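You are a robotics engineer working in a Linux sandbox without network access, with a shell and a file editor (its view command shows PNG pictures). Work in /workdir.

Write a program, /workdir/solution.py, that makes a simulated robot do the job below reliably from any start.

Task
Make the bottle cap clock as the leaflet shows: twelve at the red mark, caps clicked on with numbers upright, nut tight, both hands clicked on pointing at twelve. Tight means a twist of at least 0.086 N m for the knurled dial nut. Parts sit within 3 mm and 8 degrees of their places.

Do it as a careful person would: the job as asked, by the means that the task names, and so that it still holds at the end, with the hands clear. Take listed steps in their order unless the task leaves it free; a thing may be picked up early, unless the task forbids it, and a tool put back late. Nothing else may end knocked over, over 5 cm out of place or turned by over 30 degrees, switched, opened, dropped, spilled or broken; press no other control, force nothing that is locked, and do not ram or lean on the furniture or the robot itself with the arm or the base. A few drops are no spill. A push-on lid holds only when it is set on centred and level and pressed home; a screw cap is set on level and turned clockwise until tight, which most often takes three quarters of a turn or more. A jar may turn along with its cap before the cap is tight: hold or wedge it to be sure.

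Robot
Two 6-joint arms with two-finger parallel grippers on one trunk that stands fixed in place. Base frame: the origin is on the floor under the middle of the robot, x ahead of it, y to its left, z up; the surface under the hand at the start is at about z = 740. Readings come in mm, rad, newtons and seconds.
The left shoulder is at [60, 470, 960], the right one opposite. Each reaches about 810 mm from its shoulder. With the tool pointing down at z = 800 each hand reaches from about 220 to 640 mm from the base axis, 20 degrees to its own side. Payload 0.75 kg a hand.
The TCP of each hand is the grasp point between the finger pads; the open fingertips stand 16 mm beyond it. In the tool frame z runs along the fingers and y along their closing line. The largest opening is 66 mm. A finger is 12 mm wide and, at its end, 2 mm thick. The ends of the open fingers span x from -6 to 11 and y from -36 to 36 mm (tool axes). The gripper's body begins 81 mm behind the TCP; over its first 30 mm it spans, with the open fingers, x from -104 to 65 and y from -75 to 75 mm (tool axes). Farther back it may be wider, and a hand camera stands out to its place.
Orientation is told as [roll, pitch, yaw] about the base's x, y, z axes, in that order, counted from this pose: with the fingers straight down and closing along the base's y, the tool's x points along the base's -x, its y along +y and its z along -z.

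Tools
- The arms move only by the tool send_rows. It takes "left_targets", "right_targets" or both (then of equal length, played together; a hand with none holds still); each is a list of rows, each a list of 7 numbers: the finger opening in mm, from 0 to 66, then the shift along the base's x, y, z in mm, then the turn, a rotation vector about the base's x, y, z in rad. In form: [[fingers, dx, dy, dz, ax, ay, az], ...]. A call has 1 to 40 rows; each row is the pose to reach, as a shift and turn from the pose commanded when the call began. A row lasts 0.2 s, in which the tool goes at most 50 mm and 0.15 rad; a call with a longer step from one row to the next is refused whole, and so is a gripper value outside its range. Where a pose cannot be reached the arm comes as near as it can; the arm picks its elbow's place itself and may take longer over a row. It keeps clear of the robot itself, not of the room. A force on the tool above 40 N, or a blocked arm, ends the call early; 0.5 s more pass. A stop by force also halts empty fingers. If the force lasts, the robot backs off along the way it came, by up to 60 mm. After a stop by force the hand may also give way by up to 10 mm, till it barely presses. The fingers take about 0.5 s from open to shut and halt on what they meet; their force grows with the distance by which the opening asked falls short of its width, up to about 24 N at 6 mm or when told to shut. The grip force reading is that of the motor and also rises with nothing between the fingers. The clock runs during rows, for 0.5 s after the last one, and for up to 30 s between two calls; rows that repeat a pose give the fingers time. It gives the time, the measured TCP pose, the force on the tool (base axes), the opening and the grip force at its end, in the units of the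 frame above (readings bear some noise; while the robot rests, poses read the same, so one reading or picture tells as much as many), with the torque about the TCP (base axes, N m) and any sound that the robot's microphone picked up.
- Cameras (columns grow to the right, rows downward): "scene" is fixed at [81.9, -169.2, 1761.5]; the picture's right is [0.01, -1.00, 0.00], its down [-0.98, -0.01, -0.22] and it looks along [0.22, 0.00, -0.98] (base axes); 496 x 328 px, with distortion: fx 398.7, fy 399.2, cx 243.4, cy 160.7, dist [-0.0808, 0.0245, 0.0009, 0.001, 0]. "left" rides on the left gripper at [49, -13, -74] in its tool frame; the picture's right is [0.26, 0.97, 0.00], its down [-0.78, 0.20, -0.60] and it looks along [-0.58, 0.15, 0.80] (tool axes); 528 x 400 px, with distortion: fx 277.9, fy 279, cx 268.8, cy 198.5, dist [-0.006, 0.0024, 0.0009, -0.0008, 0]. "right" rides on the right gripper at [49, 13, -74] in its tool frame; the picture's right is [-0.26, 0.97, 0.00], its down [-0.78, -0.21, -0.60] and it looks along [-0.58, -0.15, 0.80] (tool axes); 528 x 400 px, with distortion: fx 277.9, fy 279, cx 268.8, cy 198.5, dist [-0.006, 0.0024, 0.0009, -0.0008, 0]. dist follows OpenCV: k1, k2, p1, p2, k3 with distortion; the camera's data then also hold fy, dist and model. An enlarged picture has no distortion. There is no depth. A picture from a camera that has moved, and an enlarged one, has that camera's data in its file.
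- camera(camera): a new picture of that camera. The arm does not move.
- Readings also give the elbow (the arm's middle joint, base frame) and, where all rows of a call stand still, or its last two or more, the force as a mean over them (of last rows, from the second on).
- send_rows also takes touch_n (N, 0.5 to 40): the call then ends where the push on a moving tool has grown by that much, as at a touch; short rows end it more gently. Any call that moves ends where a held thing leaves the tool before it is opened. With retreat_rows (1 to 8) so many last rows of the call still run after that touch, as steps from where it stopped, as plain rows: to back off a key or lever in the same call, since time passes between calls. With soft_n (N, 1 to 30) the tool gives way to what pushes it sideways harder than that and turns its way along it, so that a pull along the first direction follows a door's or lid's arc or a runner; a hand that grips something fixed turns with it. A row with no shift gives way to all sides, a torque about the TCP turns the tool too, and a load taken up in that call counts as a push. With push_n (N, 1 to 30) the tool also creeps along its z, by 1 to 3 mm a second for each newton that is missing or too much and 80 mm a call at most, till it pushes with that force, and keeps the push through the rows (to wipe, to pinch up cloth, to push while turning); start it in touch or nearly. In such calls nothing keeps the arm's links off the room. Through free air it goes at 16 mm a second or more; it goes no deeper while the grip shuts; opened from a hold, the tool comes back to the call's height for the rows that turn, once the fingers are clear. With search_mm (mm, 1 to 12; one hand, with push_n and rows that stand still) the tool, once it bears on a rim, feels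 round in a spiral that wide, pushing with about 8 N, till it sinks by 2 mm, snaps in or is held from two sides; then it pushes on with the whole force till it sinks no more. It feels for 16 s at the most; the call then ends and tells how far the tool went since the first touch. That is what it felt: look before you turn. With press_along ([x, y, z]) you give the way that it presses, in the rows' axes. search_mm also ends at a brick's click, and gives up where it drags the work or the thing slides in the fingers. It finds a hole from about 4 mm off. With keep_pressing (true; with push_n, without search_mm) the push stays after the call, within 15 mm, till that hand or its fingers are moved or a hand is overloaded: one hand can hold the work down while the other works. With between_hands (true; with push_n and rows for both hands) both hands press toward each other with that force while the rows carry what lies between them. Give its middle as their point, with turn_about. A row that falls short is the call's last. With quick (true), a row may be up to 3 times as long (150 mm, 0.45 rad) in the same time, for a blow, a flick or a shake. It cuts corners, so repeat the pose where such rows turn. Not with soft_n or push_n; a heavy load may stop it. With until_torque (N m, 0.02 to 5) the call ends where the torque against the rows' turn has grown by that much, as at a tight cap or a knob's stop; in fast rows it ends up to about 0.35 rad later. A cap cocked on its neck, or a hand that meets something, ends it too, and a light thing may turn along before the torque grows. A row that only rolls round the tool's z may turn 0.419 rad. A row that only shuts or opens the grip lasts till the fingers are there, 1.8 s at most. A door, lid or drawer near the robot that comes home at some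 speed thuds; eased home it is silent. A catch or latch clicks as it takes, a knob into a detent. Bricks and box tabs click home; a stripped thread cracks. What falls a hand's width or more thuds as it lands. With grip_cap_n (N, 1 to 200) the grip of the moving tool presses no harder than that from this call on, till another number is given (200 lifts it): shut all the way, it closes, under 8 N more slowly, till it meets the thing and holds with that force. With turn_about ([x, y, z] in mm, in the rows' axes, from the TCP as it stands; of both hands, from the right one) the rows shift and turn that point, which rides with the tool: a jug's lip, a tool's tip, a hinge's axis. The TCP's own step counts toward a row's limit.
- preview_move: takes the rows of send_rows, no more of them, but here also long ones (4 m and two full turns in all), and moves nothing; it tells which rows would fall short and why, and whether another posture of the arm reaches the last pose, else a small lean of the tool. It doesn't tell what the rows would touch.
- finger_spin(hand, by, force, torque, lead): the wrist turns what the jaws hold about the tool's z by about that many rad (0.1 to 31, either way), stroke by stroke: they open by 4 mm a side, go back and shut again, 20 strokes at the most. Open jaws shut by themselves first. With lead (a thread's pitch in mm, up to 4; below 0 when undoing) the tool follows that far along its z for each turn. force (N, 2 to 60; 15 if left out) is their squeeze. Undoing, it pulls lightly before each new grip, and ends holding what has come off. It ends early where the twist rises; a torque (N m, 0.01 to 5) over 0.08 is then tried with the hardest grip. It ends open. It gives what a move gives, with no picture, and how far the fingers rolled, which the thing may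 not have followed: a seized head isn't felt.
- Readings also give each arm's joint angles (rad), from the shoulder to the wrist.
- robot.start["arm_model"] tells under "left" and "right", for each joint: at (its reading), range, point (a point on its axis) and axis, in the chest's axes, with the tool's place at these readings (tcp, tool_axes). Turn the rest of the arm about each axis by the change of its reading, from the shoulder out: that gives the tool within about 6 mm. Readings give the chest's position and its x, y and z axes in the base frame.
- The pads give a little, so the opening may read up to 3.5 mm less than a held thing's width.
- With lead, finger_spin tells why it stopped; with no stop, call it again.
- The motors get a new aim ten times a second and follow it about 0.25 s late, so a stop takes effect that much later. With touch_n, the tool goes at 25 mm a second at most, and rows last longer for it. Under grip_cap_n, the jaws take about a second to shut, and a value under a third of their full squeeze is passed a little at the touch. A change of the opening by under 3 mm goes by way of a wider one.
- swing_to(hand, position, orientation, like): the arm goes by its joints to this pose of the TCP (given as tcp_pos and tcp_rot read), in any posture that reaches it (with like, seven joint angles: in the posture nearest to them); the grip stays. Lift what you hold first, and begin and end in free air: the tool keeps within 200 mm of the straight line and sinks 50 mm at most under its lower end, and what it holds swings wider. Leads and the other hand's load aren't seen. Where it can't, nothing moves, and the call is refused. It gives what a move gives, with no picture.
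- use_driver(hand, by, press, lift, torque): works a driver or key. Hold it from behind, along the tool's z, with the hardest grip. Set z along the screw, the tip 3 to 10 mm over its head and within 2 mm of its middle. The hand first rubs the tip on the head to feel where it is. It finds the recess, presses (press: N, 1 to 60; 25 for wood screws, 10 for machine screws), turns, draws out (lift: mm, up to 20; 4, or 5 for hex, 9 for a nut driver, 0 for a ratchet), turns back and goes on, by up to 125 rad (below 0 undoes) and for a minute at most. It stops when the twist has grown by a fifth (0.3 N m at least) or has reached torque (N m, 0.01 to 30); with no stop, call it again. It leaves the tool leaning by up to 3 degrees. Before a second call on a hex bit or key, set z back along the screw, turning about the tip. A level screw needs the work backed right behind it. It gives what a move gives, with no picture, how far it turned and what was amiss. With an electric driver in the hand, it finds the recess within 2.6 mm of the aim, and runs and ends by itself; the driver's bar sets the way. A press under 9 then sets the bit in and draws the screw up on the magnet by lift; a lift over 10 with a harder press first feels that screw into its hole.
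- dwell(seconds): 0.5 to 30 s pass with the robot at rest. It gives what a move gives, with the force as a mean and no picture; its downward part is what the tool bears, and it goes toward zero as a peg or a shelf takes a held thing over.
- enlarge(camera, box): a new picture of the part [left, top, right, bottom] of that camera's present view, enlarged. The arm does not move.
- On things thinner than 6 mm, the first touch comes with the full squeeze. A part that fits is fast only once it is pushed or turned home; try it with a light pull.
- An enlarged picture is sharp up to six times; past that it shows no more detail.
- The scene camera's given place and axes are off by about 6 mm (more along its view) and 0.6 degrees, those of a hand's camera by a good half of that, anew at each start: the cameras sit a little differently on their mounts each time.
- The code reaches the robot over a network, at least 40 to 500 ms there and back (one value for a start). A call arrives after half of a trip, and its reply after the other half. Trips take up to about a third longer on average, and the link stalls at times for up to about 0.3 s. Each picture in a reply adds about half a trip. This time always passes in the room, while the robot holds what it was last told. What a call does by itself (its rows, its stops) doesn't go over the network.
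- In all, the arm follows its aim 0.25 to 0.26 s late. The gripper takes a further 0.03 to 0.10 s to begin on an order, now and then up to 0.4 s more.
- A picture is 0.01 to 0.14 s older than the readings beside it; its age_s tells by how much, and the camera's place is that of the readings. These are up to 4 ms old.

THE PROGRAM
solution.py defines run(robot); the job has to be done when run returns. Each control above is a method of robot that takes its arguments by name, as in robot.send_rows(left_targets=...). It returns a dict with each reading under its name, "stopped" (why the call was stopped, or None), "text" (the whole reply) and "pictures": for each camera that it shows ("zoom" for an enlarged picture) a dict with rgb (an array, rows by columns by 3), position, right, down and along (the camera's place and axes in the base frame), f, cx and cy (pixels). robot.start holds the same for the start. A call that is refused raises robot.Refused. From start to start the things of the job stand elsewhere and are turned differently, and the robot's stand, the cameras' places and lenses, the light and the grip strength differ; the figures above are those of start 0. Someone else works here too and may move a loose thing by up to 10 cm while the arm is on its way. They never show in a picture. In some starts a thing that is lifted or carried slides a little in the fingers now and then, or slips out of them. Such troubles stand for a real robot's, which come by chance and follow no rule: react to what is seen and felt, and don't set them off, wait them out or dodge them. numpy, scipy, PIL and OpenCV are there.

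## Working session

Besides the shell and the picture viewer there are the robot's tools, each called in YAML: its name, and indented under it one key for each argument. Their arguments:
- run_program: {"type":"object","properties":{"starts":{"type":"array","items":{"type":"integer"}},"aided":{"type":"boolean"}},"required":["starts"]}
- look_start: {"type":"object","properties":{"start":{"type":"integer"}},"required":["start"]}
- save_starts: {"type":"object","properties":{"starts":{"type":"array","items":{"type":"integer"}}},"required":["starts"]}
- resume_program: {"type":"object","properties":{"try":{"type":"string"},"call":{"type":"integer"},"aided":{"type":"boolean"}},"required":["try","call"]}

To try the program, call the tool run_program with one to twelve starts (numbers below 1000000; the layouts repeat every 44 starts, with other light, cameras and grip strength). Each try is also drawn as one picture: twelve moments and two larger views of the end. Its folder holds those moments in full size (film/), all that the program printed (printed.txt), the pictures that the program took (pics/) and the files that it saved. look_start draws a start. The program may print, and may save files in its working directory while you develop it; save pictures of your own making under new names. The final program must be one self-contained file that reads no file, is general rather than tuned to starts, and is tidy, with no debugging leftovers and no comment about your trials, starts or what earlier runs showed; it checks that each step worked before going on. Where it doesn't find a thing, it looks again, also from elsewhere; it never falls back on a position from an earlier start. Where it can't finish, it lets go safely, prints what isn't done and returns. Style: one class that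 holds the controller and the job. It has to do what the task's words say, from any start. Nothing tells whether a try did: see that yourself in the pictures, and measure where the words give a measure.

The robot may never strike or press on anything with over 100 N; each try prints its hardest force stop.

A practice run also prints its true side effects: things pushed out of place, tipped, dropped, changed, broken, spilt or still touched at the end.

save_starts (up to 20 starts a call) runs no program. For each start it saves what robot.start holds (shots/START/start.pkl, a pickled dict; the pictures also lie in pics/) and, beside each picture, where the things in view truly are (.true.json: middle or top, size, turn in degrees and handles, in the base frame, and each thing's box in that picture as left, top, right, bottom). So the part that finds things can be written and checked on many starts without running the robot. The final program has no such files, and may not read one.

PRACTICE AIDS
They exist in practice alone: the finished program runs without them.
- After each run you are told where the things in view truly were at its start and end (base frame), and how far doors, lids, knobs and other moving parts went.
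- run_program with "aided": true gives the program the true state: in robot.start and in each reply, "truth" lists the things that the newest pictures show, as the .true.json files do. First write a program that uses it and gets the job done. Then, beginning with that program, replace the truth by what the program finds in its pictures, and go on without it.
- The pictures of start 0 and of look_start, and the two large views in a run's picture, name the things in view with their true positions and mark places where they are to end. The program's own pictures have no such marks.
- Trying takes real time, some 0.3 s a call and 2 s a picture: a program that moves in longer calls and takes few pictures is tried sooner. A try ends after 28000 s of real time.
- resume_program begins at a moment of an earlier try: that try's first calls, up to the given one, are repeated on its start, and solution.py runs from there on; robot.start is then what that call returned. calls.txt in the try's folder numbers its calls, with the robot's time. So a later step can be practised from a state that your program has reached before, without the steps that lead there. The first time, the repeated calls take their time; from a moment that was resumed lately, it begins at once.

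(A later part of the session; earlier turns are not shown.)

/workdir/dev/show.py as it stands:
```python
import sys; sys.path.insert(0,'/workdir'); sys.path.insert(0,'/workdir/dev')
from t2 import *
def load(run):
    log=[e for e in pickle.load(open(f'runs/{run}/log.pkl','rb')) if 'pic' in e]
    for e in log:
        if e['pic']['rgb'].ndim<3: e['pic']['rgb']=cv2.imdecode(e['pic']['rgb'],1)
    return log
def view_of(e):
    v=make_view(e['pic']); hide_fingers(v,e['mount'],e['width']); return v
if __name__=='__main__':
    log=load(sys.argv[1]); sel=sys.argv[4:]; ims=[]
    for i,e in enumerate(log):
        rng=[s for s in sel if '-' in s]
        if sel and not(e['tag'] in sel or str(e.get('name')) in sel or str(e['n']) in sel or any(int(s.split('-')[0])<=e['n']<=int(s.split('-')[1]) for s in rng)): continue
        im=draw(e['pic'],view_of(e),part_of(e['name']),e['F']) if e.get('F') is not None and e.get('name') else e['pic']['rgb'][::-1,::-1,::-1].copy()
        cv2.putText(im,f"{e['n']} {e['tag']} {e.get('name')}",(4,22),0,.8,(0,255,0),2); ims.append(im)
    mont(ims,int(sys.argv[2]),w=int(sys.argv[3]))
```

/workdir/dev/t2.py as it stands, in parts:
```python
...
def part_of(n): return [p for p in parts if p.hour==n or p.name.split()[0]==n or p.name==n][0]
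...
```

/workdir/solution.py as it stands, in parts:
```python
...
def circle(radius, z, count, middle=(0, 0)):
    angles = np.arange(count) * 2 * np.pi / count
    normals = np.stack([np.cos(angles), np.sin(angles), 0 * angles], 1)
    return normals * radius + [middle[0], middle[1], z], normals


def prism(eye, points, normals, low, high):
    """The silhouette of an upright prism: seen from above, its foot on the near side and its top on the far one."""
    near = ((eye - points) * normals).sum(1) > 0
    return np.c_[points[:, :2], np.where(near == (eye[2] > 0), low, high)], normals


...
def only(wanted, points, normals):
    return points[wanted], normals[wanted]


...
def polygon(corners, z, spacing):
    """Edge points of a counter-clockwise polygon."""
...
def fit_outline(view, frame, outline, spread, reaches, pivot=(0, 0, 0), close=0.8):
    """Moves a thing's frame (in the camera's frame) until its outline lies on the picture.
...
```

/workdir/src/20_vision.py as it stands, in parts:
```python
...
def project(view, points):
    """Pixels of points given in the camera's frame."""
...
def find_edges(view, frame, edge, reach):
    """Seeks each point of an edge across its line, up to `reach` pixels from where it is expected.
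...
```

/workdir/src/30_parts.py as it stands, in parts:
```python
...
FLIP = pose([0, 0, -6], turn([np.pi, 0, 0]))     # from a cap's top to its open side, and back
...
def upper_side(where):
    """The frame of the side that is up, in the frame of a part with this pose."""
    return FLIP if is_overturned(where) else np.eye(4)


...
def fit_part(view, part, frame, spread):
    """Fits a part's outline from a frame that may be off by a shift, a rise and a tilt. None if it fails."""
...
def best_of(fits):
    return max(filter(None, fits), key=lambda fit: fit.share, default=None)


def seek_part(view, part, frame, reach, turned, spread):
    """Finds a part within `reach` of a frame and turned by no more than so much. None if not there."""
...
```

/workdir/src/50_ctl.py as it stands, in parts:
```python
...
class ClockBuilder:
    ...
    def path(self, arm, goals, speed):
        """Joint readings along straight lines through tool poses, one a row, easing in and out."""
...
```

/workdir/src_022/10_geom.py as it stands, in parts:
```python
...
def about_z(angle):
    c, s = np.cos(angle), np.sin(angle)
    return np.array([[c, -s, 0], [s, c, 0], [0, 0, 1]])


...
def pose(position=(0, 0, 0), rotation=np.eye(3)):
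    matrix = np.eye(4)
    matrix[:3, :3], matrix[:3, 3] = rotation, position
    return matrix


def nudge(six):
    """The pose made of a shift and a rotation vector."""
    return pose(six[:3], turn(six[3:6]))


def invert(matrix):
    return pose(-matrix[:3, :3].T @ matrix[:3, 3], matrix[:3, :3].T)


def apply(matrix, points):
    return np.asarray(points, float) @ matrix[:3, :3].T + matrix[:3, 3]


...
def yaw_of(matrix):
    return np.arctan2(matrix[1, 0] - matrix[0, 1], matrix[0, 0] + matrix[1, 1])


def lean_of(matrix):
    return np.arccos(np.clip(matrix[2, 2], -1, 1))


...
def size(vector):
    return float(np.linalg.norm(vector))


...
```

```bash
cd /workdir; cat > dev/t21.py <<'E'
# level fits of both sides of a hand
import sys; sys.path.insert(0,'/workdir/dev')
from show import *
for run in sys.argv[1:]:
  for e in load(run):
    if 'hand' in str(e.get('name')) and e.get('expected') is not None and e.get('F') is not None:
        p=part_of(e['name']); v=view_of(e); W=e['C']@e['F']; 
        if W[2,3]>e['D'][2,3]+12: continue
        top=W@upper_side(W); onface=size(top[:2,3]-e['D'][:2,3])<100
        lev=pose(top[:3,3],about_z(yaw_of(top)))
        out=[]
        for way in (np.eye(4),FLIP):
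            F=invert(e['C'])@lev@way
            out.append(best_of([fit_part(v,p,F,(2,4,.012)),seek_part(v,p,F,6,.1,(2,4,.012))]))
        print(run[4:],e['n'],p.name[:4],f'{e["F"][2,3]:.0f}',f'was l{lean_of(W):.2f}',*[(f'{o.share:.2f} {o.counts} z{((e["C"]@o.frame)@upper_side(e["C"]@o.frame))[2,3]-e["D"][2,3]:.1f}' if o else None) for o in out],sep=' | ')
E
python3 dev/t21.py 023_start133 023_start55 023_start47 023_start71 023_start61 2>&1 | cut -c1-170
```

```text
start133 | 90 | hour | 182 | was l0.00 | 0.90 [(52, 54), (26, 26), (12, 20)] z-11.7 | None
start133 | 93 | minu | 189 | was l0.00 | 0.98 [(106, 108), (25, 26), (20, 20)] z-12.0 | 0.91 [(101, 108), (19, 26), (20, 20)] z-12.3
start133 | 514 | hour | 113 | was l3.10 | 0.87 [(73, 80), (23, 26), (13, 20)] z-12.3 | None
start133 | 517 | hour | 95 | was l3.10 | 0.81 [(68, 80), (23, 26), (11, 20)] z-12.0 | 0.63 [(66, 80), (8, 26), (6, 20)] z-13.6
start133 | 560 | hour | 101 | was l3.10 | None | 0.79 [(61, 80), (19, 26), (19, 20)] z6.4
start133 | 567 | hour | 112 | was l3.10 | None | 0.75 [(59, 80), (21, 26), (15, 20)] z6.6
start133 | 570 | hour | 93 | was l3.10 | 0.62 [(60, 80), (11, 26), (7, 20)] z5.7 | 0.86 [(70, 80), (21, 26), (17, 20)] z6.5
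start133 | 608 | hour | 104 | was l0.00 | 0.84 [(66, 80), (22, 26), (18, 20)] z6.2 | 0.74 [(62, 80), (18, 26), (13, 20)] z5.3
start133 | 612 | hour | 90 | was l0.00 | 0.90 [(74, 80), (24, 26), (16, 20)] z6.1 | 0.64 [(58, 80), (15, 26), (8, 20)] z5.2
start133 | 651 | minu | 115 | was l3.13 | 0.99 [(108, 108), (24, 26), (20, 20)] z-12.7 | 0.81 [(96, 108), (14, 26), (15, 20)] z-14.5
start133 | 654 | minu | 92 | was l3.09 | 0.82 [(84, 108), (23, 26), (20, 20)] z-12.1 | 0.75 [(73, 108), (22, 26), (20, 20)] z-11.7
start133 | 703 | minu | 109 | was l0.24 | None | 0.70 [(53, 72), (13, 26), (17, 20)] z4.9
start55 | 84 | hour | 181 | was l0.00 | 0.90 [(77, 79), (26, 26), (10, 20)] z-12.5 | None
start55 | 87 | minu | 191 | was l0.00 | 0.82 [(93, 108), (19, 26), (15, 20)] z-12.7 | 0.81 [(96, 108), (12, 26), (16, 20)] z-13.1
start55 | 495 | hour | 116 | was l3.05 | 0.84 [(68, 80), (22, 26), (16, 20)] z-13.6 | 0.71 [(65, 80), (12, 26), (13, 20)] z-14.9
start55 | 504 | hour | 99 | was l3.09 | 0.80 [(64, 80), (22, 26), (15, 20)] z-13.7 | 0.74 [(71, 80), (13, 26), (9, 20)] z-15.3
start55 | 539 | hour | 104 | was l3.09 | 0.64 [(61, 80), (12, 26), (8, 20)] z4.4 | 0.82 [(69, 80), (23, 26), (11, 20)] z5.6
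start55 | 546 | hour | 116 | was l3.10 | 0.70 [(59, 80), (17, 26), (12, 20)] z4.8 | 0.82 [(69, 80), (23, 26), (11, 20)] z6.1
start55 | 549 | hour | 96 | was l3.10 | 0.66 [(66, 80), (9, 26), (8, 20)] z5.2 | 0.71 [(56, 80), (22, 26), (11, 20)] z6.1
start55 | 583 | hour | 107 | was l0.01 | 0.89 [(73, 80), (23, 26), (16, 20)] z5.9 | 0.82 [(72, 80), (21, 26), (10, 20)] z4.9
start55 | 590 | hour | 94 | was l0.01 | 0.82 [(61, 80), (23, 26), (19, 20)] z5.9 | 0.80 [(63, 80), (24, 26), (14, 20)] z5.5
start55 | 621 | minu | 119 | was l3.13 | 0.96 [(107, 108), (21, 26), (20, 20)] z-14.7 | 0.86 [(99, 108), (15, 26), (19, 20)] z-16.5
start55 | 626 | minu | 98 | was l3.13 | 0.94 [(101, 108), (24, 26), (19, 20)] z-14.3 | 0.85 [(106, 108), (6, 26), (19, 20)] z-17.2
start55 | 663 | minu | 118 | was l0.18 | None | None
start55 | 679 | minu | 96 | was l0.17 | None | 0.79 [(46, 53), (15, 26), (17, 20)] z4.6
start47 | 81 | hour | 188 | was l0.00 | 0.90 [(78, 80), (26, 26), (9, 20)] z-12.2 | None
start47 | 84 | minu | 197 | was l0.00 | 0.97 [(105, 108), (24, 26), (20, 20)] z-12.1 | 0.90 [(107, 108), (11, 26), (20, 20)] z-12.1
start47 | 549 | hour | 122 | was l3.12 | 0.81 [(69, 80), (23, 26), (10, 20)] z-11.5 | 0.71 [(68, 80), (14, 26), (8, 20)] z-12.2
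start47 | 552 | hour | 102 | was l3.01 | 0.76 [(64, 80), (23, 26), (9, 20)] z-11.2 | 0.60 [(65, 80), (5, 26), (6, 20)] z-12.2
start47 | 596 | hour | 108 | was l0.13 | None | 0.73 [(57, 80), (22, 26), (13, 20)] z6.4
start47 | 603 | hour | 111 | was l3.10 | None | 0.88 [(73, 80), (23, 26), (15, 20)] z6.0
start47 | 611 | hour | 111 | was l3.10 | None | 0.80 [(64, 80), (23, 26), (14, 20)] z6.0
start47 | 615 | hour | 100 | was l3.10 | None | 0.83 [(64, 80), (20, 26), (20, 20)] z6.1
start47 | 659 | hour | 116 | was l0.01 | 0.85 [(67, 80), (22, 26), (18, 20)] z6.1 | 0.82 [(66, 80), (22, 26), (15, 20)] z5.3
start47 | 665 | hour | 97 | was l0.00 | 0.83 [(65, 80), (20, 26), (19, 20)] z6.0 | 0.65 [(57, 80), (10, 26), (15, 20)] z5.2
start47 | 727 | minu | 123 | was l3.14 | 0.98 [(108, 108), (23, 26), (20, 20)] z-12.2 | 0.88 [(100, 108), (15, 26), (20, 20)] z-13.8
start47 | 731 | minu | 103 | was l3.13 | 0.89 [(102, 108), (15, 26), (20, 20)] z-12.8 | 0.78 [(99, 108), (8, 26), (13, 20)] z-14.5
start47 | 774 | minu | 114 | was l0.21 | None | None
start47 | 781 | minu | 96 | was l0.25 | None | 0.72 [(67, 87), (7, 23), (20, 20)] z3.0
start47 | 797 | minu | 79 | was l0.31 | None | 0.67 [(64, 88), (6, 26), (20, 20)] z3.4
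start71 | 82 | hour | 182 | was l0.00 | 0.93 [(79, 80), (26, 26), (12, 20)] z-11.0 | None
start71 | 87 | minu | 209 | was l0.00 | 0.97 [(107, 108), (22, 26), (20, 20)] z-11.8 | 0.92 [(99, 108), (22, 26), (20, 20)] z-12.4
start71 | 511 | hour | 121 | was l3.11 | 0.90 [(74, 80), (22, 26), (17, 20)] z-12.1 | 0.81 [(75, 80), (15, 26), (12, 20)] z-13.0
start71 | 516 | hour | 104 | was l3.12 | 0.79 [(61, 80), (23, 26), (16, 20)] z-12.2 | 0.88 [(80, 80), (15, 26), (16, 20)] z-14.5
start71 | 554 | hour | 109 | was l3.10 | 0.61 [(53, 80), (14, 26), (10, 20)] z5.5 | 0.74 [(56, 80), (23, 26), (14, 20)] z7.1
start71 | 561 | hour | 116 | was l3.10 | 0.65 [(56, 80), (16, 26), (10, 20)] z5.2 | 0.79 [(58, 80), (25, 26), (17, 20)] z7.2
start71 | 570 | hour | 101 | was l3.10 | None | 0.75 [(53, 80), (25, 26), (16, 20)] z6.9
start71 | 618 | hour | 109 | was l0.00 | 0.81 [(60, 80), (22, 26), (20, 20)] z7.0 | 0.79 [(64, 80), (20, 26), (16, 20)] z6.4
start71 | 627 | hour | 97 | was l0.00 | 0.81 [(61, 80), (21, 26), (20, 20)] z7.1 | 0.70 [(63, 80), (12, 26), (13, 20)] z6.2
start71 | 661 | minu | 123 | was l3.13 | 0.98 [(108, 108), (23, 26), (20, 20)] z-12.9 | 0.88 [(103, 108), (13, 26), (20, 20)] z-15.2
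start71 | 664 | minu | 103 | was l3.13 | 0.84 [(87, 108), (23, 26), (20, 20)] z-12.5 | 0.82 [(105, 108), (8, 26), (13, 20)] z-15.3
start71 | 677 | minu | 191 | was l0.04 | 0.94 [(104, 108), (20, 26), (20, 20)] z-13.3 | None
start71 | 679 | minu | 108 | was l0.01 | 0.93 [(104, 108), (19, 26), (20, 20)] z-12.5 | 0.89 [(108, 108), (9, 26), (20, 20)] z-15.5
start71 | 690 | minu | 96 | was l0.01 | 0.82 [(84, 108), (23, 26), (20, 20)] z-12.6 | 0.77 [(86, 108), (13, 26), (19, 20)] z-13.7
start61 | 81 | minu | 195 | was l0.00 | 0.98 [(62, 63), (25, 26), (20, 20)] z-13.7 | None
start61 | 89 | hour | 180 | was l0.00 | 0.91 [(77, 80), (26, 26), (12, 20)] z-11.6 | None
start61 | 463 | hour | 122 | was l3.12 | 0.85 [(70, 80), (22, 26), (15, 20)] z-12.1 | 0.75 [(73, 80), (13, 26), (9, 20)] z-13.2
start61 | 468 | hour | 102 | was l3.04 | 0.79 [(61, 80), (24, 26), (15, 20)] z-12.1 | 0.75 [(72, 80), (15, 26), (8, 20)] z-13.5
start61 | 518 | hour | 113 | was l0.05 | 0.61 [(64, 80), (6, 26), (7, 20)] z4.6 | 0.76 [(69, 80), (14, 26), (13, 20)] z5.6
start61 | 521 | hour | 97 | was l0.08 | 0.62 [(53, 80), (12, 26), (13, 20)] z4.3 | 0.71 [(56, 80), (19, 26), (14, 20)] z6.3
start61 | 555 | hour | 117 | was l0.03 | 0.64 [(57, 80), (12, 26), (12, 20)] z4.6 | 0.82 [(72, 80), (17, 26), (14, 20)] z6.0
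start61 | 558 | hour | 102 | was l3.10 | None | 0.75 [(59, 80), (21, 26), (14, 20)] z6.5
start61 | 565 | hour | 117 | was l3.10 | None | 0.72 [(59, 80), (19, 26), (13, 20)] z6.4
start61 | 569 | hour | 103 | was l3.11 | 0.61 [(59, 80), (8, 26), (10, 20)] z7.0 | 0.71 [(63, 80), (12, 26), (15, 20)] z6.6
start61 | 612 | hour | 111 | was l0.04 | 0.90 [(73, 80), (23, 26), (17, 20)] z6.1 | 0.89 [(73, 80), (22, 26), (17, 20)] z5.7
start61 | 615 | hour | 97 | was l0.00 | 0.80 [(60, 80), (22, 26), (19, 20)] z6.0 | 0.71 [(64, 80), (13, 26), (13, 20)] z5.2
start61 | 643 | minu | 123 | was l3.13 | 0.98 [(108, 108), (23, 26), (20, 20)] z-12.6 | 0.88 [(101, 108), (15, 26), (20, 20)] z-14.4
start61 | 647 | minu | 102 | was l3.13 | 0.86 [(88, 108), (24, 26), (20, 20)] z-12.4 | 0.85 [(95, 108), (16, 26), (20, 20)] z-12.6
start61 | 693 | minu | 114 | was l3.08 | 0.81 [(89, 108), (16, 26), (20, 20)] z4.4 | 0.86 [(101, 108), (12, 26), (20, 20)] z3.6
start61 | 701 | minu | 120 | was l3.13 | 0.68 [(89, 108), (9, 26), (6, 20)] z4.8 | 0.75 [(85, 108), (14, 26), (16, 20)] z3.5
start61 | 705 | minu | 102 | was l3.00 | 0.66 [(75, 108), (11, 26), (16, 20)] z4.3 | 0.69 [(84, 108), (6, 26), (17, 20)] z3.6
start61 | 745 | minu | 117 | was l0.02 | 0.92 [(105, 108), (16, 26), (20, 20)] z3.5 | 0.86 [(101, 108), (11, 26), (20, 20)] z3.1
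start61 | 754 | minu | 97 | was l0.01 | 0.88 [(107, 108), (12, 26), (17, 20)] z3.9 | 0.77 [(89, 108), (12, 26), (17, 20)] z5.0
```

```bash
cd /workdir; ls shots/3/pics; python3 - <<'E'
import json,glob
seen=set()
for f in sorted(glob.glob('shots/*/pics/*scene*.true.json'))[:8]:
    d=json.load(open(f))
    L=d if isinstance(d,list) else d.get('things',d)
    for t in L:
        if 'hand' in t['name'] or 'nut' in t['name'] or 'washer' in t['name']:
            print({k:v for k,v in t.items() if k!='box'})
    print()
E
```

```text
000_left.json
000_left.png
000_left.true.json
000_right.json
000_right.png
000_right.true.json
000_scene.json
000_scene.png
000_scene.true.json
{'name': 'brass washer', 'centre': [353.0, 179.0, 758.0], 'size': [16.0, 16.0, 2.0], 'yaw': 91.0, 'tilt': 0, 'foot_top_z': [757.0, 759.0]}
{'name': 'knurled dial nut', 'centre': [423.0, 180.0, 758.0], 'size': [20.0, 19.0, 6.0], 'yaw': 91.0, 'tilt': 0, 'foot_top_z': [755.0, 761.0]}
{'name': 'hour hand', 'centre': [331.0, -431.0, 760.0], 'size': [16.0, 72.0, 6.0], 'yaw': -89.0, 'tilt': 0, 'foot_top_z': [757.0, 762.0]}

{'name': 'brass washer', 'centre': [458.0, 194.0, 758.0], 'size': [16.0, 16.0, 2.0], 'yaw': 90.0, 'tilt': 0, 'foot_top_z': [757.0, 759.0]}
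{'name': 'knurled dial nut', 'centre': [528.0, 195.0, 758.0], 'size': [20.0, 19.0, 6.0], 'yaw': 90.0, 'tilt': 0, 'foot_top_z': [755.0, 761.0]}
{'name': 'hour hand', 'centre': [432.0, -416.0, 760.0], 'size': [16.0, 72.0, 6.0], 'yaw': -90.0, 'tilt': 0, 'foot_top_z': [757.0, 762.0]}

{'name': 'brass washer', 'centre': [396.0, 246.0, 758.0], 'size': [16.0, 16.0, 2.0], 'yaw': 91.0, 'tilt': 0, 'foot_top_z': [757.0, 759.0]}
{'name': 'knurled dial nut', 'centre': [466.0, 247.0, 758.0], 'size': [20.0, 19.0, 6.0], 'yaw': 91.0, 'tilt': 0, 'foot_top_z': [755.0, 761.0]}
{'name': 'hour hand', 'centre': [376.0, -364.0, 760.0], 'size': [16.0, 72.0, 6.0], 'yaw': -89.0, 'tilt': 0, 'foot_top_z': [757.0, 762.0]}

{'name': 'brass washer', 'centre': [405.0, 181.0, 758.0], 'size': [16.0, 16.0, 2.0], 'yaw': 89.0, 'tilt': 0, 'foot_top_z': [757.0, 759.0]}
{'name': 'knurled dial nut', 'centre': [475.0, 179.0, 758.0], 'size': [20.0, 19.0, 6.0], 'yaw': 89.0, 'tilt': 0, 'foot_top_z': [755.0, 761.0]}
{'name': 'hour hand', 'centre': [362.0, -428.0, 760.0], 'size': [16.0, 72.0, 6.0], 'yaw': -91.0, 'tilt': 0, 'foot_top_z': [757.0, 762.0]}

{'name': 'brass washer', 'centre': [502.0, 311.0, 758.0], 'size': [16.0, 16.0, 2.0], 'yaw': 90.0, 'tilt': 0, 'foot_top_z': [757.0, 759.0]}
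{'name': 'knurled dial nut', 'centre': [572.0, 311.0, 758.0], 'size': [20.0, 19.0, 6.0], 'yaw': 90.0, 'tilt': 0, 'foot_top_z': [755.0, 761.0]}
{'name': 'hour hand', 'centre': [475.0, -299.0, 760.0], 'size': [16.0, 72.0, 6.0], 'yaw': -90.0, 'tilt': 0, 'foot_top_z': [757.0, 762.0]}

{'name': 'brass washer', 'centre': [487.0, 280.0, 758.0], 'size': [16.0, 16.0, 2.0], 'yaw': 90.0, 'tilt': 0, 'foot_top_z': [757.0, 759.0]}
{'name': 'knurled dial nut', 'centre': [557.0, 281.0, 758.0], 'size': [20.0, 19.0, 6.0], 'yaw': 90.0, 'tilt': 0, 'foot_top_z': [755.0, 761.0]}
{'name': 'hour hand', 'centre': [463.0, -330.0, 760.0], 'size': [16.0, 72.0, 6.0], 'yaw': -90.0, 'tilt': 0, 'foot_top_z': [757.0, 762.0]}

{'name': 'brass washer', 'centre': [449.0, 297.0, 758.0], 'size': [16.0, 16.0, 2.0], 'yaw': 91.0, 'tilt': 0, 'foot_top_z': [757.0, 759.0]}
{'name': 'knurled dial nut', 'centre': [519.0, 298.0, 758.0], 'size': [20.0, 19.0, 6.0], 'yaw': 91.0, 'tilt': 0, 'foot_top_z': [755.0, 761.0]}
{'name': 'hour hand', 'centre': [427.0, -313.0, 760.0], 'size': [16.0, 72.0, 6.0], 'yaw': -89.0, 'tilt': 0, 'foot_top_z': [757.0, 762.0]}

{'name': 'brass washer', 'centre': [397.0, 274.0, 758.0], 'size': [16.0, 16.0, 2.0], 'yaw': 90.0, 'tilt': 0, 'foot_top_z': [757.0, 759.0]}
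{'name': 'knurled dial nut', 'centre': [467.0, 275.0, 758.0], 'size': [20.0, 19.0, 6.0], 'yaw': 90.0, 'tilt': 0, 'foot_top_z': [755.0, 761.0]}
{'name': 'hour hand', 'centre': [373.0, -336.0, 760.0], 'size': [16.0, 72.0, 6.0], 'yaw': -90.0, 'tilt': 0, 'foot_top_z': [757.0, 762.0]}
```

```bash
cd /workdir; python3 - <<'E'
import json,glob
n=0
for f in sorted(glob.glob('shots/*/pics/*.true.json')):
    d=json.load(open(f))
    L=d if isinstance(d,list) else d.get('things',d)
    for t in L:
        if 'minute' in t['name'] and n<4:
            print(f,{k:v for k,v in t.items() if k!='box'}); n+=1
E
grep -h "result" runs/021_start*/trace.txt | tail -3; for s in 133 135 136 143; do grep -A14 "===== minute" runs/021_start$s/trace.txt | grep "seen\|held" | cut -c1-120;  grep -A40 "===== minute" runs/021_start$s/trace.txt | grep "result\|push" | cut -c1-120; done
```

```text
shots/31/pics/000_left.true.json {'name': 'minute hand', 'centre': [532.0, -330.0, 760.0], 'size': [16.0, 94.0, 6.0], 'yaw': -90.0, 'tilt': 0, 'foot_top_z': [757.0, 762.0]}
shots/31/pics/000_right.true.json {'name': 'minute hand', 'centre': [532.0, -330.0, 760.0], 'size': [16.0, 94.0, 6.0], 'yaw': -90.0, 'tilt': 0, 'foot_top_z': [757.0, 762.0]}
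shots/31/pics/000_scene.true.json {'name': 'minute hand', 'centre': [532.0, -330.0, 760.0], 'size': [16.0, 94.0, 6.0], 'yaw': -90.0, 'tilt': 0, 'foot_top_z': [757.0, 762.0]}
shots/35/pics/000_left.true.json {'name': 'minute hand', 'centre': [471.0, -311.0, 760.0], 'size': [16.0, 94.0, 6.0], 'yaw': -90.0, 'tilt': 0, 'foot_top_z': [757.0, 762.0]}
1819s #1190   result [-0.58 -0.3   0.42] [-1.15 -1.17  1.38] True
1821s #1193   result [-0.89  0.06 -0.45] [-1.51 -1.13 -0.85] True
1827s #1199   result [ 0.15 -0.19  0.82] [ 3.63 -1.08 -0.63] True
2133s #1366   seen 22 [-1.74 -0.1   2.73] 0.01
2138s #1370   seen 0 [ 0.16 -0.06 -0.33] 0.0
2148s #1377   held 14.6 True [-0.51  0.23  0.06] [-0.53 -0.2  -0.38]
2151s #1380   held 14.6 True [-0.19  0.01  0.28] [ 0.65  0.07 -0.04]
2229s #1424    push 5 [ 0.44  1.61 -0.79]
2233s #1428   result [-0.3   0.45  1.08] [ 0.11  0.14 -0.43] True
2239s #1433   result [-0.49  0.06  0.81] [ 0.41  0.08 -0.71] True
2242s #1436   result [-0.65  0.37  1.07] [-0.51  0.67 -0.5 ] True
2245s #1439   result [-0.18  0.8  -0.09] [ 0.37  0.49 -0.21] True
2123s #1214   seen 22 [-3.02  0.48  1.3 ] 0.01
2130s #1219   seen 0 [-0.58  0.55  0.51] 0.01
2143s #1227   held 14.8 True [-0.25 -0.1  -0.01] [ 0.28  0.49 -0.41]
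2149s #1232   held 14.8 True [ 0.09 -0.04  0.03] [0.23 0.02 0.04]
2176s #1251   result [ 0.73  0.13 -0.99] [-2.65 -1.05  0.03] True
2187s #1257   result [-0.01  0.19  1.06] [ 0.38 -0.74 -1.73] True
2191s #1260   result [-0.4  -0.31 -0.32] [ 0.19 -0.65  0.58] True
2200s #1264   result [-0.38  0.37  0.97] [0.48 0.51 0.56] True
2203s #1267   result [ 0.37  0.25 -0.29] [ 0.62 -0.64  0.02] True
2206s #1270   result [ 0.67  0.57 -0.98] [-1.96 -0.99  0.36] True
2209s #1273   result [ 0.88  0.17 -1.16] [ 0.2  -1.44  0.94] True
2213s #1276   result [0.42 0.07 0.2 ] [-0.11 -1.2   4.01] True
2216s #1279   result [ 0.44 -0.17 -0.  ] [ 1.   -0.61 -0.47] True
2219s #1282   result [ 0.23 -0.22 -0.06] [ 0.15 -1.49  3.11] True
2222s #1285   result [ 0.21 -0.32 -0.07] [ 0.36 -0.87  0.33] True
2231s #1289   result [-0.06 -0.35  0.27] [-0.24 -1.3  -0.31] True
2234s #1292   result [-0.32 -0.48 -0.1 ] [ 0.27 -1.29  1.24] True
2243s #1296   result [-0.72  0.67  2.19] [ 0.84  0.72 -0.25] True
1344s #901   seen 22 [-1.89  0.47  0.25] 0.01
1347s #904   seen 0 [-0.56  0.17  0.89] 0.01
1355s #909   held 14.7 True [-0.07  0.18 -0.02] [-1.4   0.08 -0.38]
1357s #912   held 14.7 True [ 0.13 -0.03  0.01] [ 0.04  0.32 -0.02]
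1371s #922    push 5 [0.17 0.07 0.02]
1372s #923    push 9 [ 0.05  0.09 -0.07]
1373s #924    push 13 [ 0.14  0.08 -0.26]
1376s #928   result [-0.2   0.46  0.76] [-3.33  2.59 -0.58] False
1389s #938   result [ 0.69  0.13 -1.41] [ 2.24  0.03 -0.47] True
1399s #946   result [-0.65  0.29  0.31] [ 0.46 -1.43  1.35] True
1401s #949   result [-0.15  0.84 -0.72] [-1.01  0.23 -0.66] True
1404s #952   result [-0.26  0.6  -0.88] [ 1.17 -0.39 -0.22] True
1406s #955   result [-0.05  0.7  -0.69] [ 0.22 -1.44  0.81] True
1408s #958   result [ 0.22  0.89 -0.79] [-2.03 -0.96 -4.6 ] True
1410s #961   result [ 0.23  0.59 -0.66] [-0.39 -1.62 -0.3 ] True
1413s #964   result [ 0.25  0.36 -0.12] [-0.33 -1.12  1.74] True
1415s #967   result [ 0.36 -0.09 -0.63] [ 0.8  -0.72 -0.96] True
1418s #970   result [ 0.3   0.18 -1.02] [-0.76 -0.63 -0.24] True
1420s #973   result [ 0.08  0.19 -0.13] [-0.54 -0.5  -1.33] True
1422s #976   result [ 0.11  0.37 -0.13] [-0.85 -0.39 -1.7 ] True
1425s #979   result [-0.07  0.33 -0.1 ] [-1.13  0.17  1.07] True
1428s #982   result [-0.07  0.26  0.23] [ 0.07 -0.21 -0.45] True
```

```bash
cd /workdir; python3 dev/show.py 023_start61 3 660 693 701 705 745 754 612
```

```text
(no output)
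```

View /workdir/v/a.png

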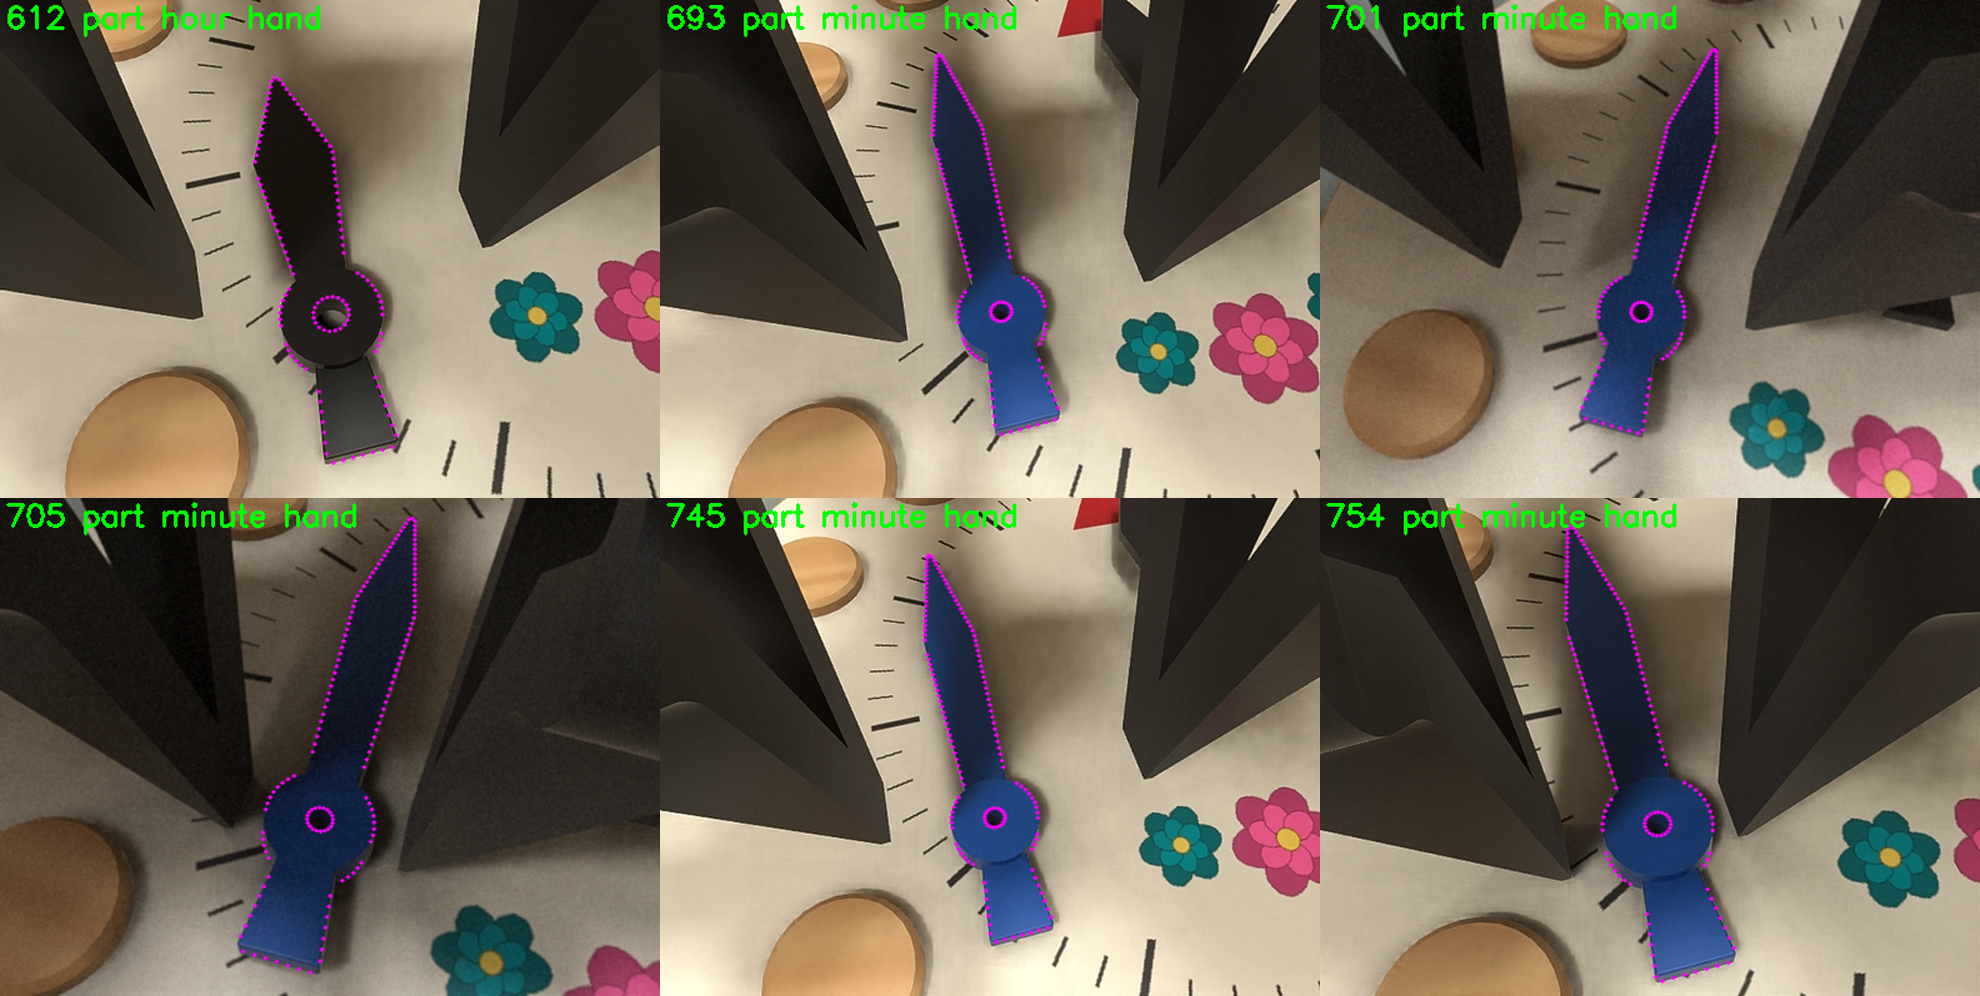

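```bash
cd /workdir; sed -n 1,135p src/20_vision.py
```

```text
# ---------------------------------------------------------------- pictures

COLOURS = {"light": (1 / 3, 1 / 3, 1 / 3), "dark": (-1 / 3, -1 / 3, -1 / 3), "white": (0, 0, 1),
           "wood": (1, 0, -1), "red": (1, -1, 0), "teal": (-1, 1, 0), "yellow": (0, 1, -1),
           "blue": (-1, 0, 1), "not red": (-1, 1, 0)}


def make_view(picture):
    axes = np.array([picture["right"], picture["down"], picture["along"]]).T
    rgb = cv2.GaussianBlur(picture["rgb"].astype(np.float32), (0, 0), 0.7)
    return SimpleNamespace(
        rgb=rgb, logs=np.log(rgb + 10), shape=np.array(rgb.shape[1::-1]), dist=picture.get("dist"),
        focal=np.array([picture["f"], picture.get("fy", picture["f"])]),
        centre=np.array([picture["cx"], picture["cy"]]), hidden=np.zeros(rgb.shape[:2], np.float32),
        pose=pose(picture["position"], Rotation.from_matrix(axes).as_matrix()))


def channel(view, colour):
    """How much of a colour each pixel has; shadows leave the hues nearly unchanged."""
    return view.logs @ np.array(COLOURS[colour], np.float32)


def project(view, points):
    """Pixels of points given in the camera's frame."""
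    flat = points[..., :2] / np.maximum(points[..., 2:], 1)
    if view.dist is not None:
        k, x, y = view.dist, flat[..., 0], flat[..., 1]
        r = np.minimum(x * x + y * y, 2)
        grow = 1 + k[0] * r + k[1] * r * r
        flat = np.stack([x * grow + 2 * k[2] * x * y + k[3] * (r + 2 * x * x),
                         y * grow + 2 * k[3] * x * y + k[2] * (r + 2 * y * y)], -1)
    return flat * view.focal + view.centre


def sample(image, pixels):
    return ndimage.map_coordinates(image, [pixels[..., 1], pixels[..., 0]], order=1, mode="nearest")


def is_seen(view, points, pixels):
    """Which points lie inside the picture and are not hidden by the fingers."""
    inside = ((pixels > 3) & (pixels < view.shape - 4)).all(-1) & (points[..., 2] > 20)
    return inside & (sample(view.hidden, pixels) < 0.5)


def hide(view, points):
    """Marks what lies behind a convex thing, given by points in the camera's frame, as hidden."""
    cv2.fillConvexPoly(view.hidden, cv2.convexHull(np.round(project(view, points)).astype(np.int32)), 1)


def plan_view(view, image, frame, reach, step):
    """An image as it lies on the x-y plane of a frame given in the camera's frame.

    Returns it with x along the rows, the mask of what the picture covers and the grid's ticks.
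    """
    ticks = np.arange(-round(reach / step), round(reach / step) + 1) * step
    x, y = np.meshgrid(ticks, ticks, indexing="ij")
    points = apply(frame, np.stack([x, y, 0 * x], -1))
    pixels = project(view, points).astype(np.float32)
    flat = cv2.remap(image, pixels[..., 0], pixels[..., 1], cv2.INTER_LINEAR,
                     borderMode=cv2.BORDER_REPLICATE)
    return flat, is_seen(view, points, pixels), ticks


# An outline is a list of edges (points, outward normals, colour on the inner side). The colour
# "line" stands for a thin dark stroke, "crease" for a step in brightness that may go either way.

def circle(radius, z, count, middle=(0, 0)):
    angles = np.arange(count) * 2 * np.pi / count
    normals = np.stack([np.cos(angles), np.sin(angles), 0 * angles], 1)
    return normals * radius + [middle[0], middle[1], z], normals


def prism(eye, points, normals, low, high):
    """The silhouette of an upright prism: seen from above, its foot on the near side and its top on the far one."""
    near = ((eye - points) * normals).sum(1) > 0
    return np.c_[points[:, :2], np.where(near == (eye[2] > 0), low, high)], normals


def cylinder(eye, radius, low, high, count, middle=(0, 0)):
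    return prism(eye, *circle(radius, 0, count, middle), low, high)


def only(wanted, points, normals):
    return points[wanted], normals[wanted]


def joined(pieces):
    return [np.vstack(column) for column in zip(*pieces)]


def polygon(corners, z, spacing):
    """Edge points of a counter-clockwise polygon."""
    corners = np.array(corners, float)
    points, normals = [], []
    for a, b in zip(corners, np.roll(corners, -1, 0)):
        count = max(1, round(size(b - a) / spacing))
        for share in (np.arange(count) + 0.5) / count:
            points.append([*(a + (b - a) * share), z])
            normals.append([b[1] - a[1], a[0] - b[0], 0] / np.float64(size(b - a)))
    return np.array(points), np.array(normals)


def find_edges(view, frame, edge, reach):
    """Seeks each point of an edge across its line, up to `reach` pixels from where it is expected.

    Returns the pixels found, the normals in the picture, which points are in view and which
    were found.
    """
    points, normals, colour = edge[:3]
    tangents = edge[3] if len(edge) > 3 else np.cross(normals, UP)
    pixels = project(view, apply(frame, points))
    along = project(view, apply(frame, points + 0.1 * tangents)) - pixels
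    along /= np.linalg.norm(along, axis=1, keepdims=True) + 1e-9
    across = along[:, ::-1] * [1, -1]
    outward = project(view, apply(frame, points + 0.1 * normals)) - pixels
    across *= np.sign((outward * across).sum(1, keepdims=True))
    offsets = np.arange(-reach - 3, reach + 3.01, 0.5)
    grid = (pixels[:, None, None] + offsets[:, None, None] * across[:, None, None]
            + np.array([[-1], [0], [1]]) * along[:, None, None])
    profile = np.stack([sample(view.rgb[..., k], grid).mean(2) for k in range(3)], -1)
    order, gain = (2, 8) if colour == "line" else (1, -2)
    change = (ndimage.gaussian_filter1d(profile, 1.6, axis=1, order=order)
              / (ndimage.gaussian_filter1d(profile, 10, axis=1, mode="nearest") + 10))
    response = gain * change[:, 5:-5] @ COLOURS.get(colour, COLOURS["light"])
    if colour == "crease":
        response = np.abs(response)
    offsets, rows = offsets[5:-5], np.arange(len(points))
    peaks = np.zeros_like(response)
    peaks[:, 1:-1] = response[:, 1:-1] * ((response[:, 1:-1] >= response[:, 2:])
                                          & (response[:, 1:-1] >= response[:, :-2]))
    best = np.clip((peaks * np.exp(-(offsets / reach) ** 2)).argmax(1), 1, len(offsets) - 2)
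    before, peak, after = (response[rows, best + k] for k in (-1, 0, 1))
    shift = np.clip((before - after) / np.minimum(before - 2 * peak + after, -1e-9), -1, 1) / 4
    seen = is_seen(view, apply(frame, points), pixels)
    found = seen & (peaks[rows, best] > 0.025)
```

```bash
cd /workdir; cat > dev/t22.py <<'E'
# thickness of the blades, and the step at the hub
import sys; sys.path.insert(0,'/workdir/dev')
from show import *
import solution as S
SIDES={'hour hand':('dark',2.8,[(-20,5.2),(-7,4),(7,4),(32,7.3),(51.8,.5)]),'minute hand':('blue',1.9,[(-20,5.4),(-7,4),(7,4),(46,5.7),(73.8,.5)])}
def outl(name,top,H=5.5):
    colour,hole,side=SIDES[name]
    points, normals = polygon([(x, -y) for x, y in side] + side[::-1], 0, 1.5)
    blade = only(np.abs(points[:, 0]) > 10, points, normals)
    points, normals = circle(8, 0, 48)
    hub = only(np.abs(points[:, 1]) > 5.5, points, normals)
    return lambda eye: [(*prism(eye, *blade, -H, top), colour), (*prism(eye, *hub, -H, 0), colour),(*circle(hole, -H * (eye[2] < 0), 20), "crease")]
FL={'023_start133':[(556,575),(690,720)],'023_start55':[(535,552),(650,690)],'023_start47':[(590,620),(760,812)],'023_start71':[(550,572)],'023_start61':[(510,572),(690,708)]}
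data=[]
for run in FL:
  for e in load(run):
    if 'hand' in str(e.get('name')) and e.get('F') is not None:
        W=e['C']@e['F']; top=W@upper_side(W); dz=top[2,3]-e['D'][2,3]
        if dz>12 or e['F'][2,3]>130: continue
        over=any(a<=e['n']<=b for a,b in FL[run]) and dz>0
        data.append((run,e,pose(top[:3,3],about_z(yaw_of(top))),over,view_of(e)))
pickle.dump([(r,e,l,o) for r,e,l,o,v in data],open('/tmp/hands.pkl','wb'))
for H in (5,5.5):
 for t in (-2,-2.75,-3.5,-4):
  res={}
  for run,e,lev,over,v in data:
    p=part_of(e['name']); p.outline=outl(p.name,t,H)
    F=invert(e['C'])@lev@(FLIP if over else np.eye(4))
    f=fit_outline(v,F,p.outline,[2,2,4,.03,.03,.05],[8,6,4,2,2,2],close=max(.7,v.focal[0]/F[2,3]*.2))
    res.setdefault((p.name,over),[]).append(f.share)
  print(H,t,{k:(len(x),round(np.mean(x),3)) for k,x in sorted(res.items())})
E
python3 dev/t22.py
```

```text
5 -2 {('hour hand', False): (20, np.float64(0.845)), ('hour hand', np.True_): (19, np.float64(0.807)), ('minute hand', False): (14, np.float64(0.921)), ('minute hand', np.True_): (9, np.float64(0.732))}
5 -2.75 {('hour hand', False): (20, np.float64(0.847)), ('hour hand', np.True_): (19, np.float64(0.82)), ('minute hand', False): (14, np.float64(0.939)), ('minute hand', np.True_): (9, np.float64(0.766))}
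5 -3.5 {('hour hand', False): (20, np.float64(0.853)), ('hour hand', np.True_): (19, np.float64(0.833)), ('minute hand', False): (14, np.float64(0.912)), ('minute hand', np.True_): (9, np.float64(0.855))}
5 -4 {('hour hand', False): (20, np.float64(0.846)), ('hour hand', np.True_): (19, np.float64(0.865)), ('minute hand', False): (14, np.float64(0.897)), ('minute hand', np.True_): (9, np.float64(0.889))}
5.5 -2 {('hour hand', False): (20, np.float64(0.836)), ('hour hand', np.True_): (19, np.float64(0.794)), ('minute hand', False): (14, np.float64(0.918)), ('minute hand', np.True_): (9, np.float64(0.762))}
5.5 -2.75 {('hour hand', False): (20, np.float64(0.828)), ('hour hand', np.True_): (19, np.float64(0.81)), ('minute hand', False): (14, np.float64(0.939)), ('minute hand', np.True_): (9, np.float64(0.766))}
5.5 -3.5 {('hour hand', False): (20, np.float64(0.833)), ('hour hand', np.True_): (19, np.float64(0.816)), ('minute hand', False): (14, np.float64(0.922)), ('minute hand', np.True_): (9, np.float64(0.82))}
5.5 -4 {('hour hand', False): (20, np.float64(0.833)), ('hour hand', np.True_): (19, np.float64(0.845)), ('minute hand', False): (14, np.float64(0.91)), ('minute hand', np.True_): (9, np.float64(0.884))}
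```

```bash
cd /workdir; cat > dev/t23.py <<'E'
# joint fit of the hands' shapes
import sys; sys.path.insert(0,'/workdir/dev')
from show import *
from scipy.optimize import least_squares
data=pickle.load(open('/tmp/hands.pkl','rb'))
def geom(x):
    H,top,tx,ty,n1,n2,wx,wy,px,hub,hole=x
    side=[(tx,ty),(-7,n1),(7,n2),(wx,wy),(px,.5)]
    return side
def outl(colour,x,counts=None):
    H,top,tx,ty,n1,n2,wx,wy,px,hubr,hole=x; side=geom(x)
    cs=np.array([(a,-b) for a,b in side]+side[::-1]); c0=np.array([(a,-b) for a,b in geom(X0)]+geom(X0)[::-1])
    P=[];N=[];keep=[]
    for a,b,a0,b0 in zip(cs,np.roll(cs,-1,0),c0,np.roll(c0,-1,0)):
        n=max(1,round(size(b0-a0)/1.5))
        for s in (np.arange(n)+.5)/n:
            if abs((a0+(b0-a0)*s)[0])>10: P.append([*(a+(b-a)*s),0]); N.append(np.array([b[1]-a[1],a[0]-b[0],0])/size(b-a))
    blade=np.array(P),np.array(N)
    p,n=circle(hubr,0,48); k=np.abs(n[:,1])>5.5/8; hub=p[k],n[k]
    return lambda eye:[(*prism(eye,*blade,-H,top),colour),(*prism(eye,*hub,-H,0),colour),(*circle(hole,-H*(eye[2]<0),20),'crease')]
for name,colour,X0 in (('hour hand','dark',[5.5,-4,-20,5.2,4,4,32,7.3,51.8,8,2.8]),('minute hand','blue',[5.5,-4,-20,5.4,4,4,46,5.7,73.8,8,1.9])):
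    x=np.array(X0,float); items=[]
    for run,e,lev,over in data:
        if e['name']==name: items.append([view_of(e),invert(e['C'])@lev@(FLIP if over else np.eye(4)),over])
    for it in range(4):
        obs=[];sh={True:[],False:[]}
        for item in items:
            v,F,over=item; o=outl(colour,x)
            f=fit_outline(v,F,o,[2,2,4,.02,.02,.05],[8,6,4,2,2,2],close=max(.7,v.focal[0]/F[2,3]*.2)); sh[bool(over)].append(f.share)
            if f.share<.6: continue
            eye=invert(f.frame)[:3,3]; es=[find_edges(v,f.frame,ed,3) for ed in o(eye)]
            obs.append((v,f.frame,eye,[np.concatenate(c) for c in zip(*es)]))
        print(name,x,{k:round(np.mean(s),3) for k,s in sh.items()})
        def res(z):
            o=outl(colour,z[:11]); out=[]
            for i,(v,F,eye,(px,ac,seen,found)) in enumerate(obs):
                d=z[11+6*i:17+6*i]; pts=np.vstack([ed[0] for ed in o(eye)])
                r=((project(v,apply(F@nudge(d*[1,1,1,.01,.01,.01]),pts))-px)*ac).sum(1)[found]*F[2,3]/v.focal[0]/.15
                out+=[r,d*[.3,.3,1,1,1,.2]]
            return np.concatenate(out+[(z[:11]-X0)*.5])
        z=least_squares(res,np.r_[x,np.zeros(6*len(obs))],loss='cauchy',max_nfev=6).x; x=z[:11]
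E
timeout 560 python3 dev/t23.py
```

```text
hour hand [  5.5  -4.  -20.    5.2   4.    4.   32.    7.3  51.8   8.    2.8] {True: np.float64(0.846), False: np.float64(0.838)}
hour hand [  5.17  -4.02 -19.98   5.46   4.04   4.04  32.54   7.39  51.66   8.01   2.86] {True: np.float64(0.918), False: np.float64(0.881)}
hour hand [  5.    -3.63 -19.95   5.52   4.08   4.02  32.57   7.37  51.79   8.02   2.87] {True: np.float64(0.909), False: np.float64(0.902)}
hour hand [  4.85  -3.42 -19.97   5.52   4.08   4.02  32.63   7.38  51.91   8.03   2.87] {True: np.float64(0.905), False: np.float64(0.922)}
minute hand [  5.5  -4.  -20.    5.4   4.    4.   46.    5.7  73.8   8.    1.9] {True: np.float64(0.878), False: np.float64(0.914)}
minute hand [  5.25  -3.9  -19.98   5.59   4.17   3.97  46.37   5.71  73.7    8.06   1.86] {True: np.float64(0.869), False: np.float64(0.96)}
minute hand [  5.18  -3.87 -19.99   5.59   4.17   3.97  46.41   5.72  73.77   8.07   1.86] {True: np.float64(0.868), False: np.float64(0.961)}
minute hand [  5.17  -3.87 -19.99   5.6    4.17   3.98  46.45   5.73  73.84   8.08   1.86] {True: np.float64(0.868), False: np.float64(0.961)}
```

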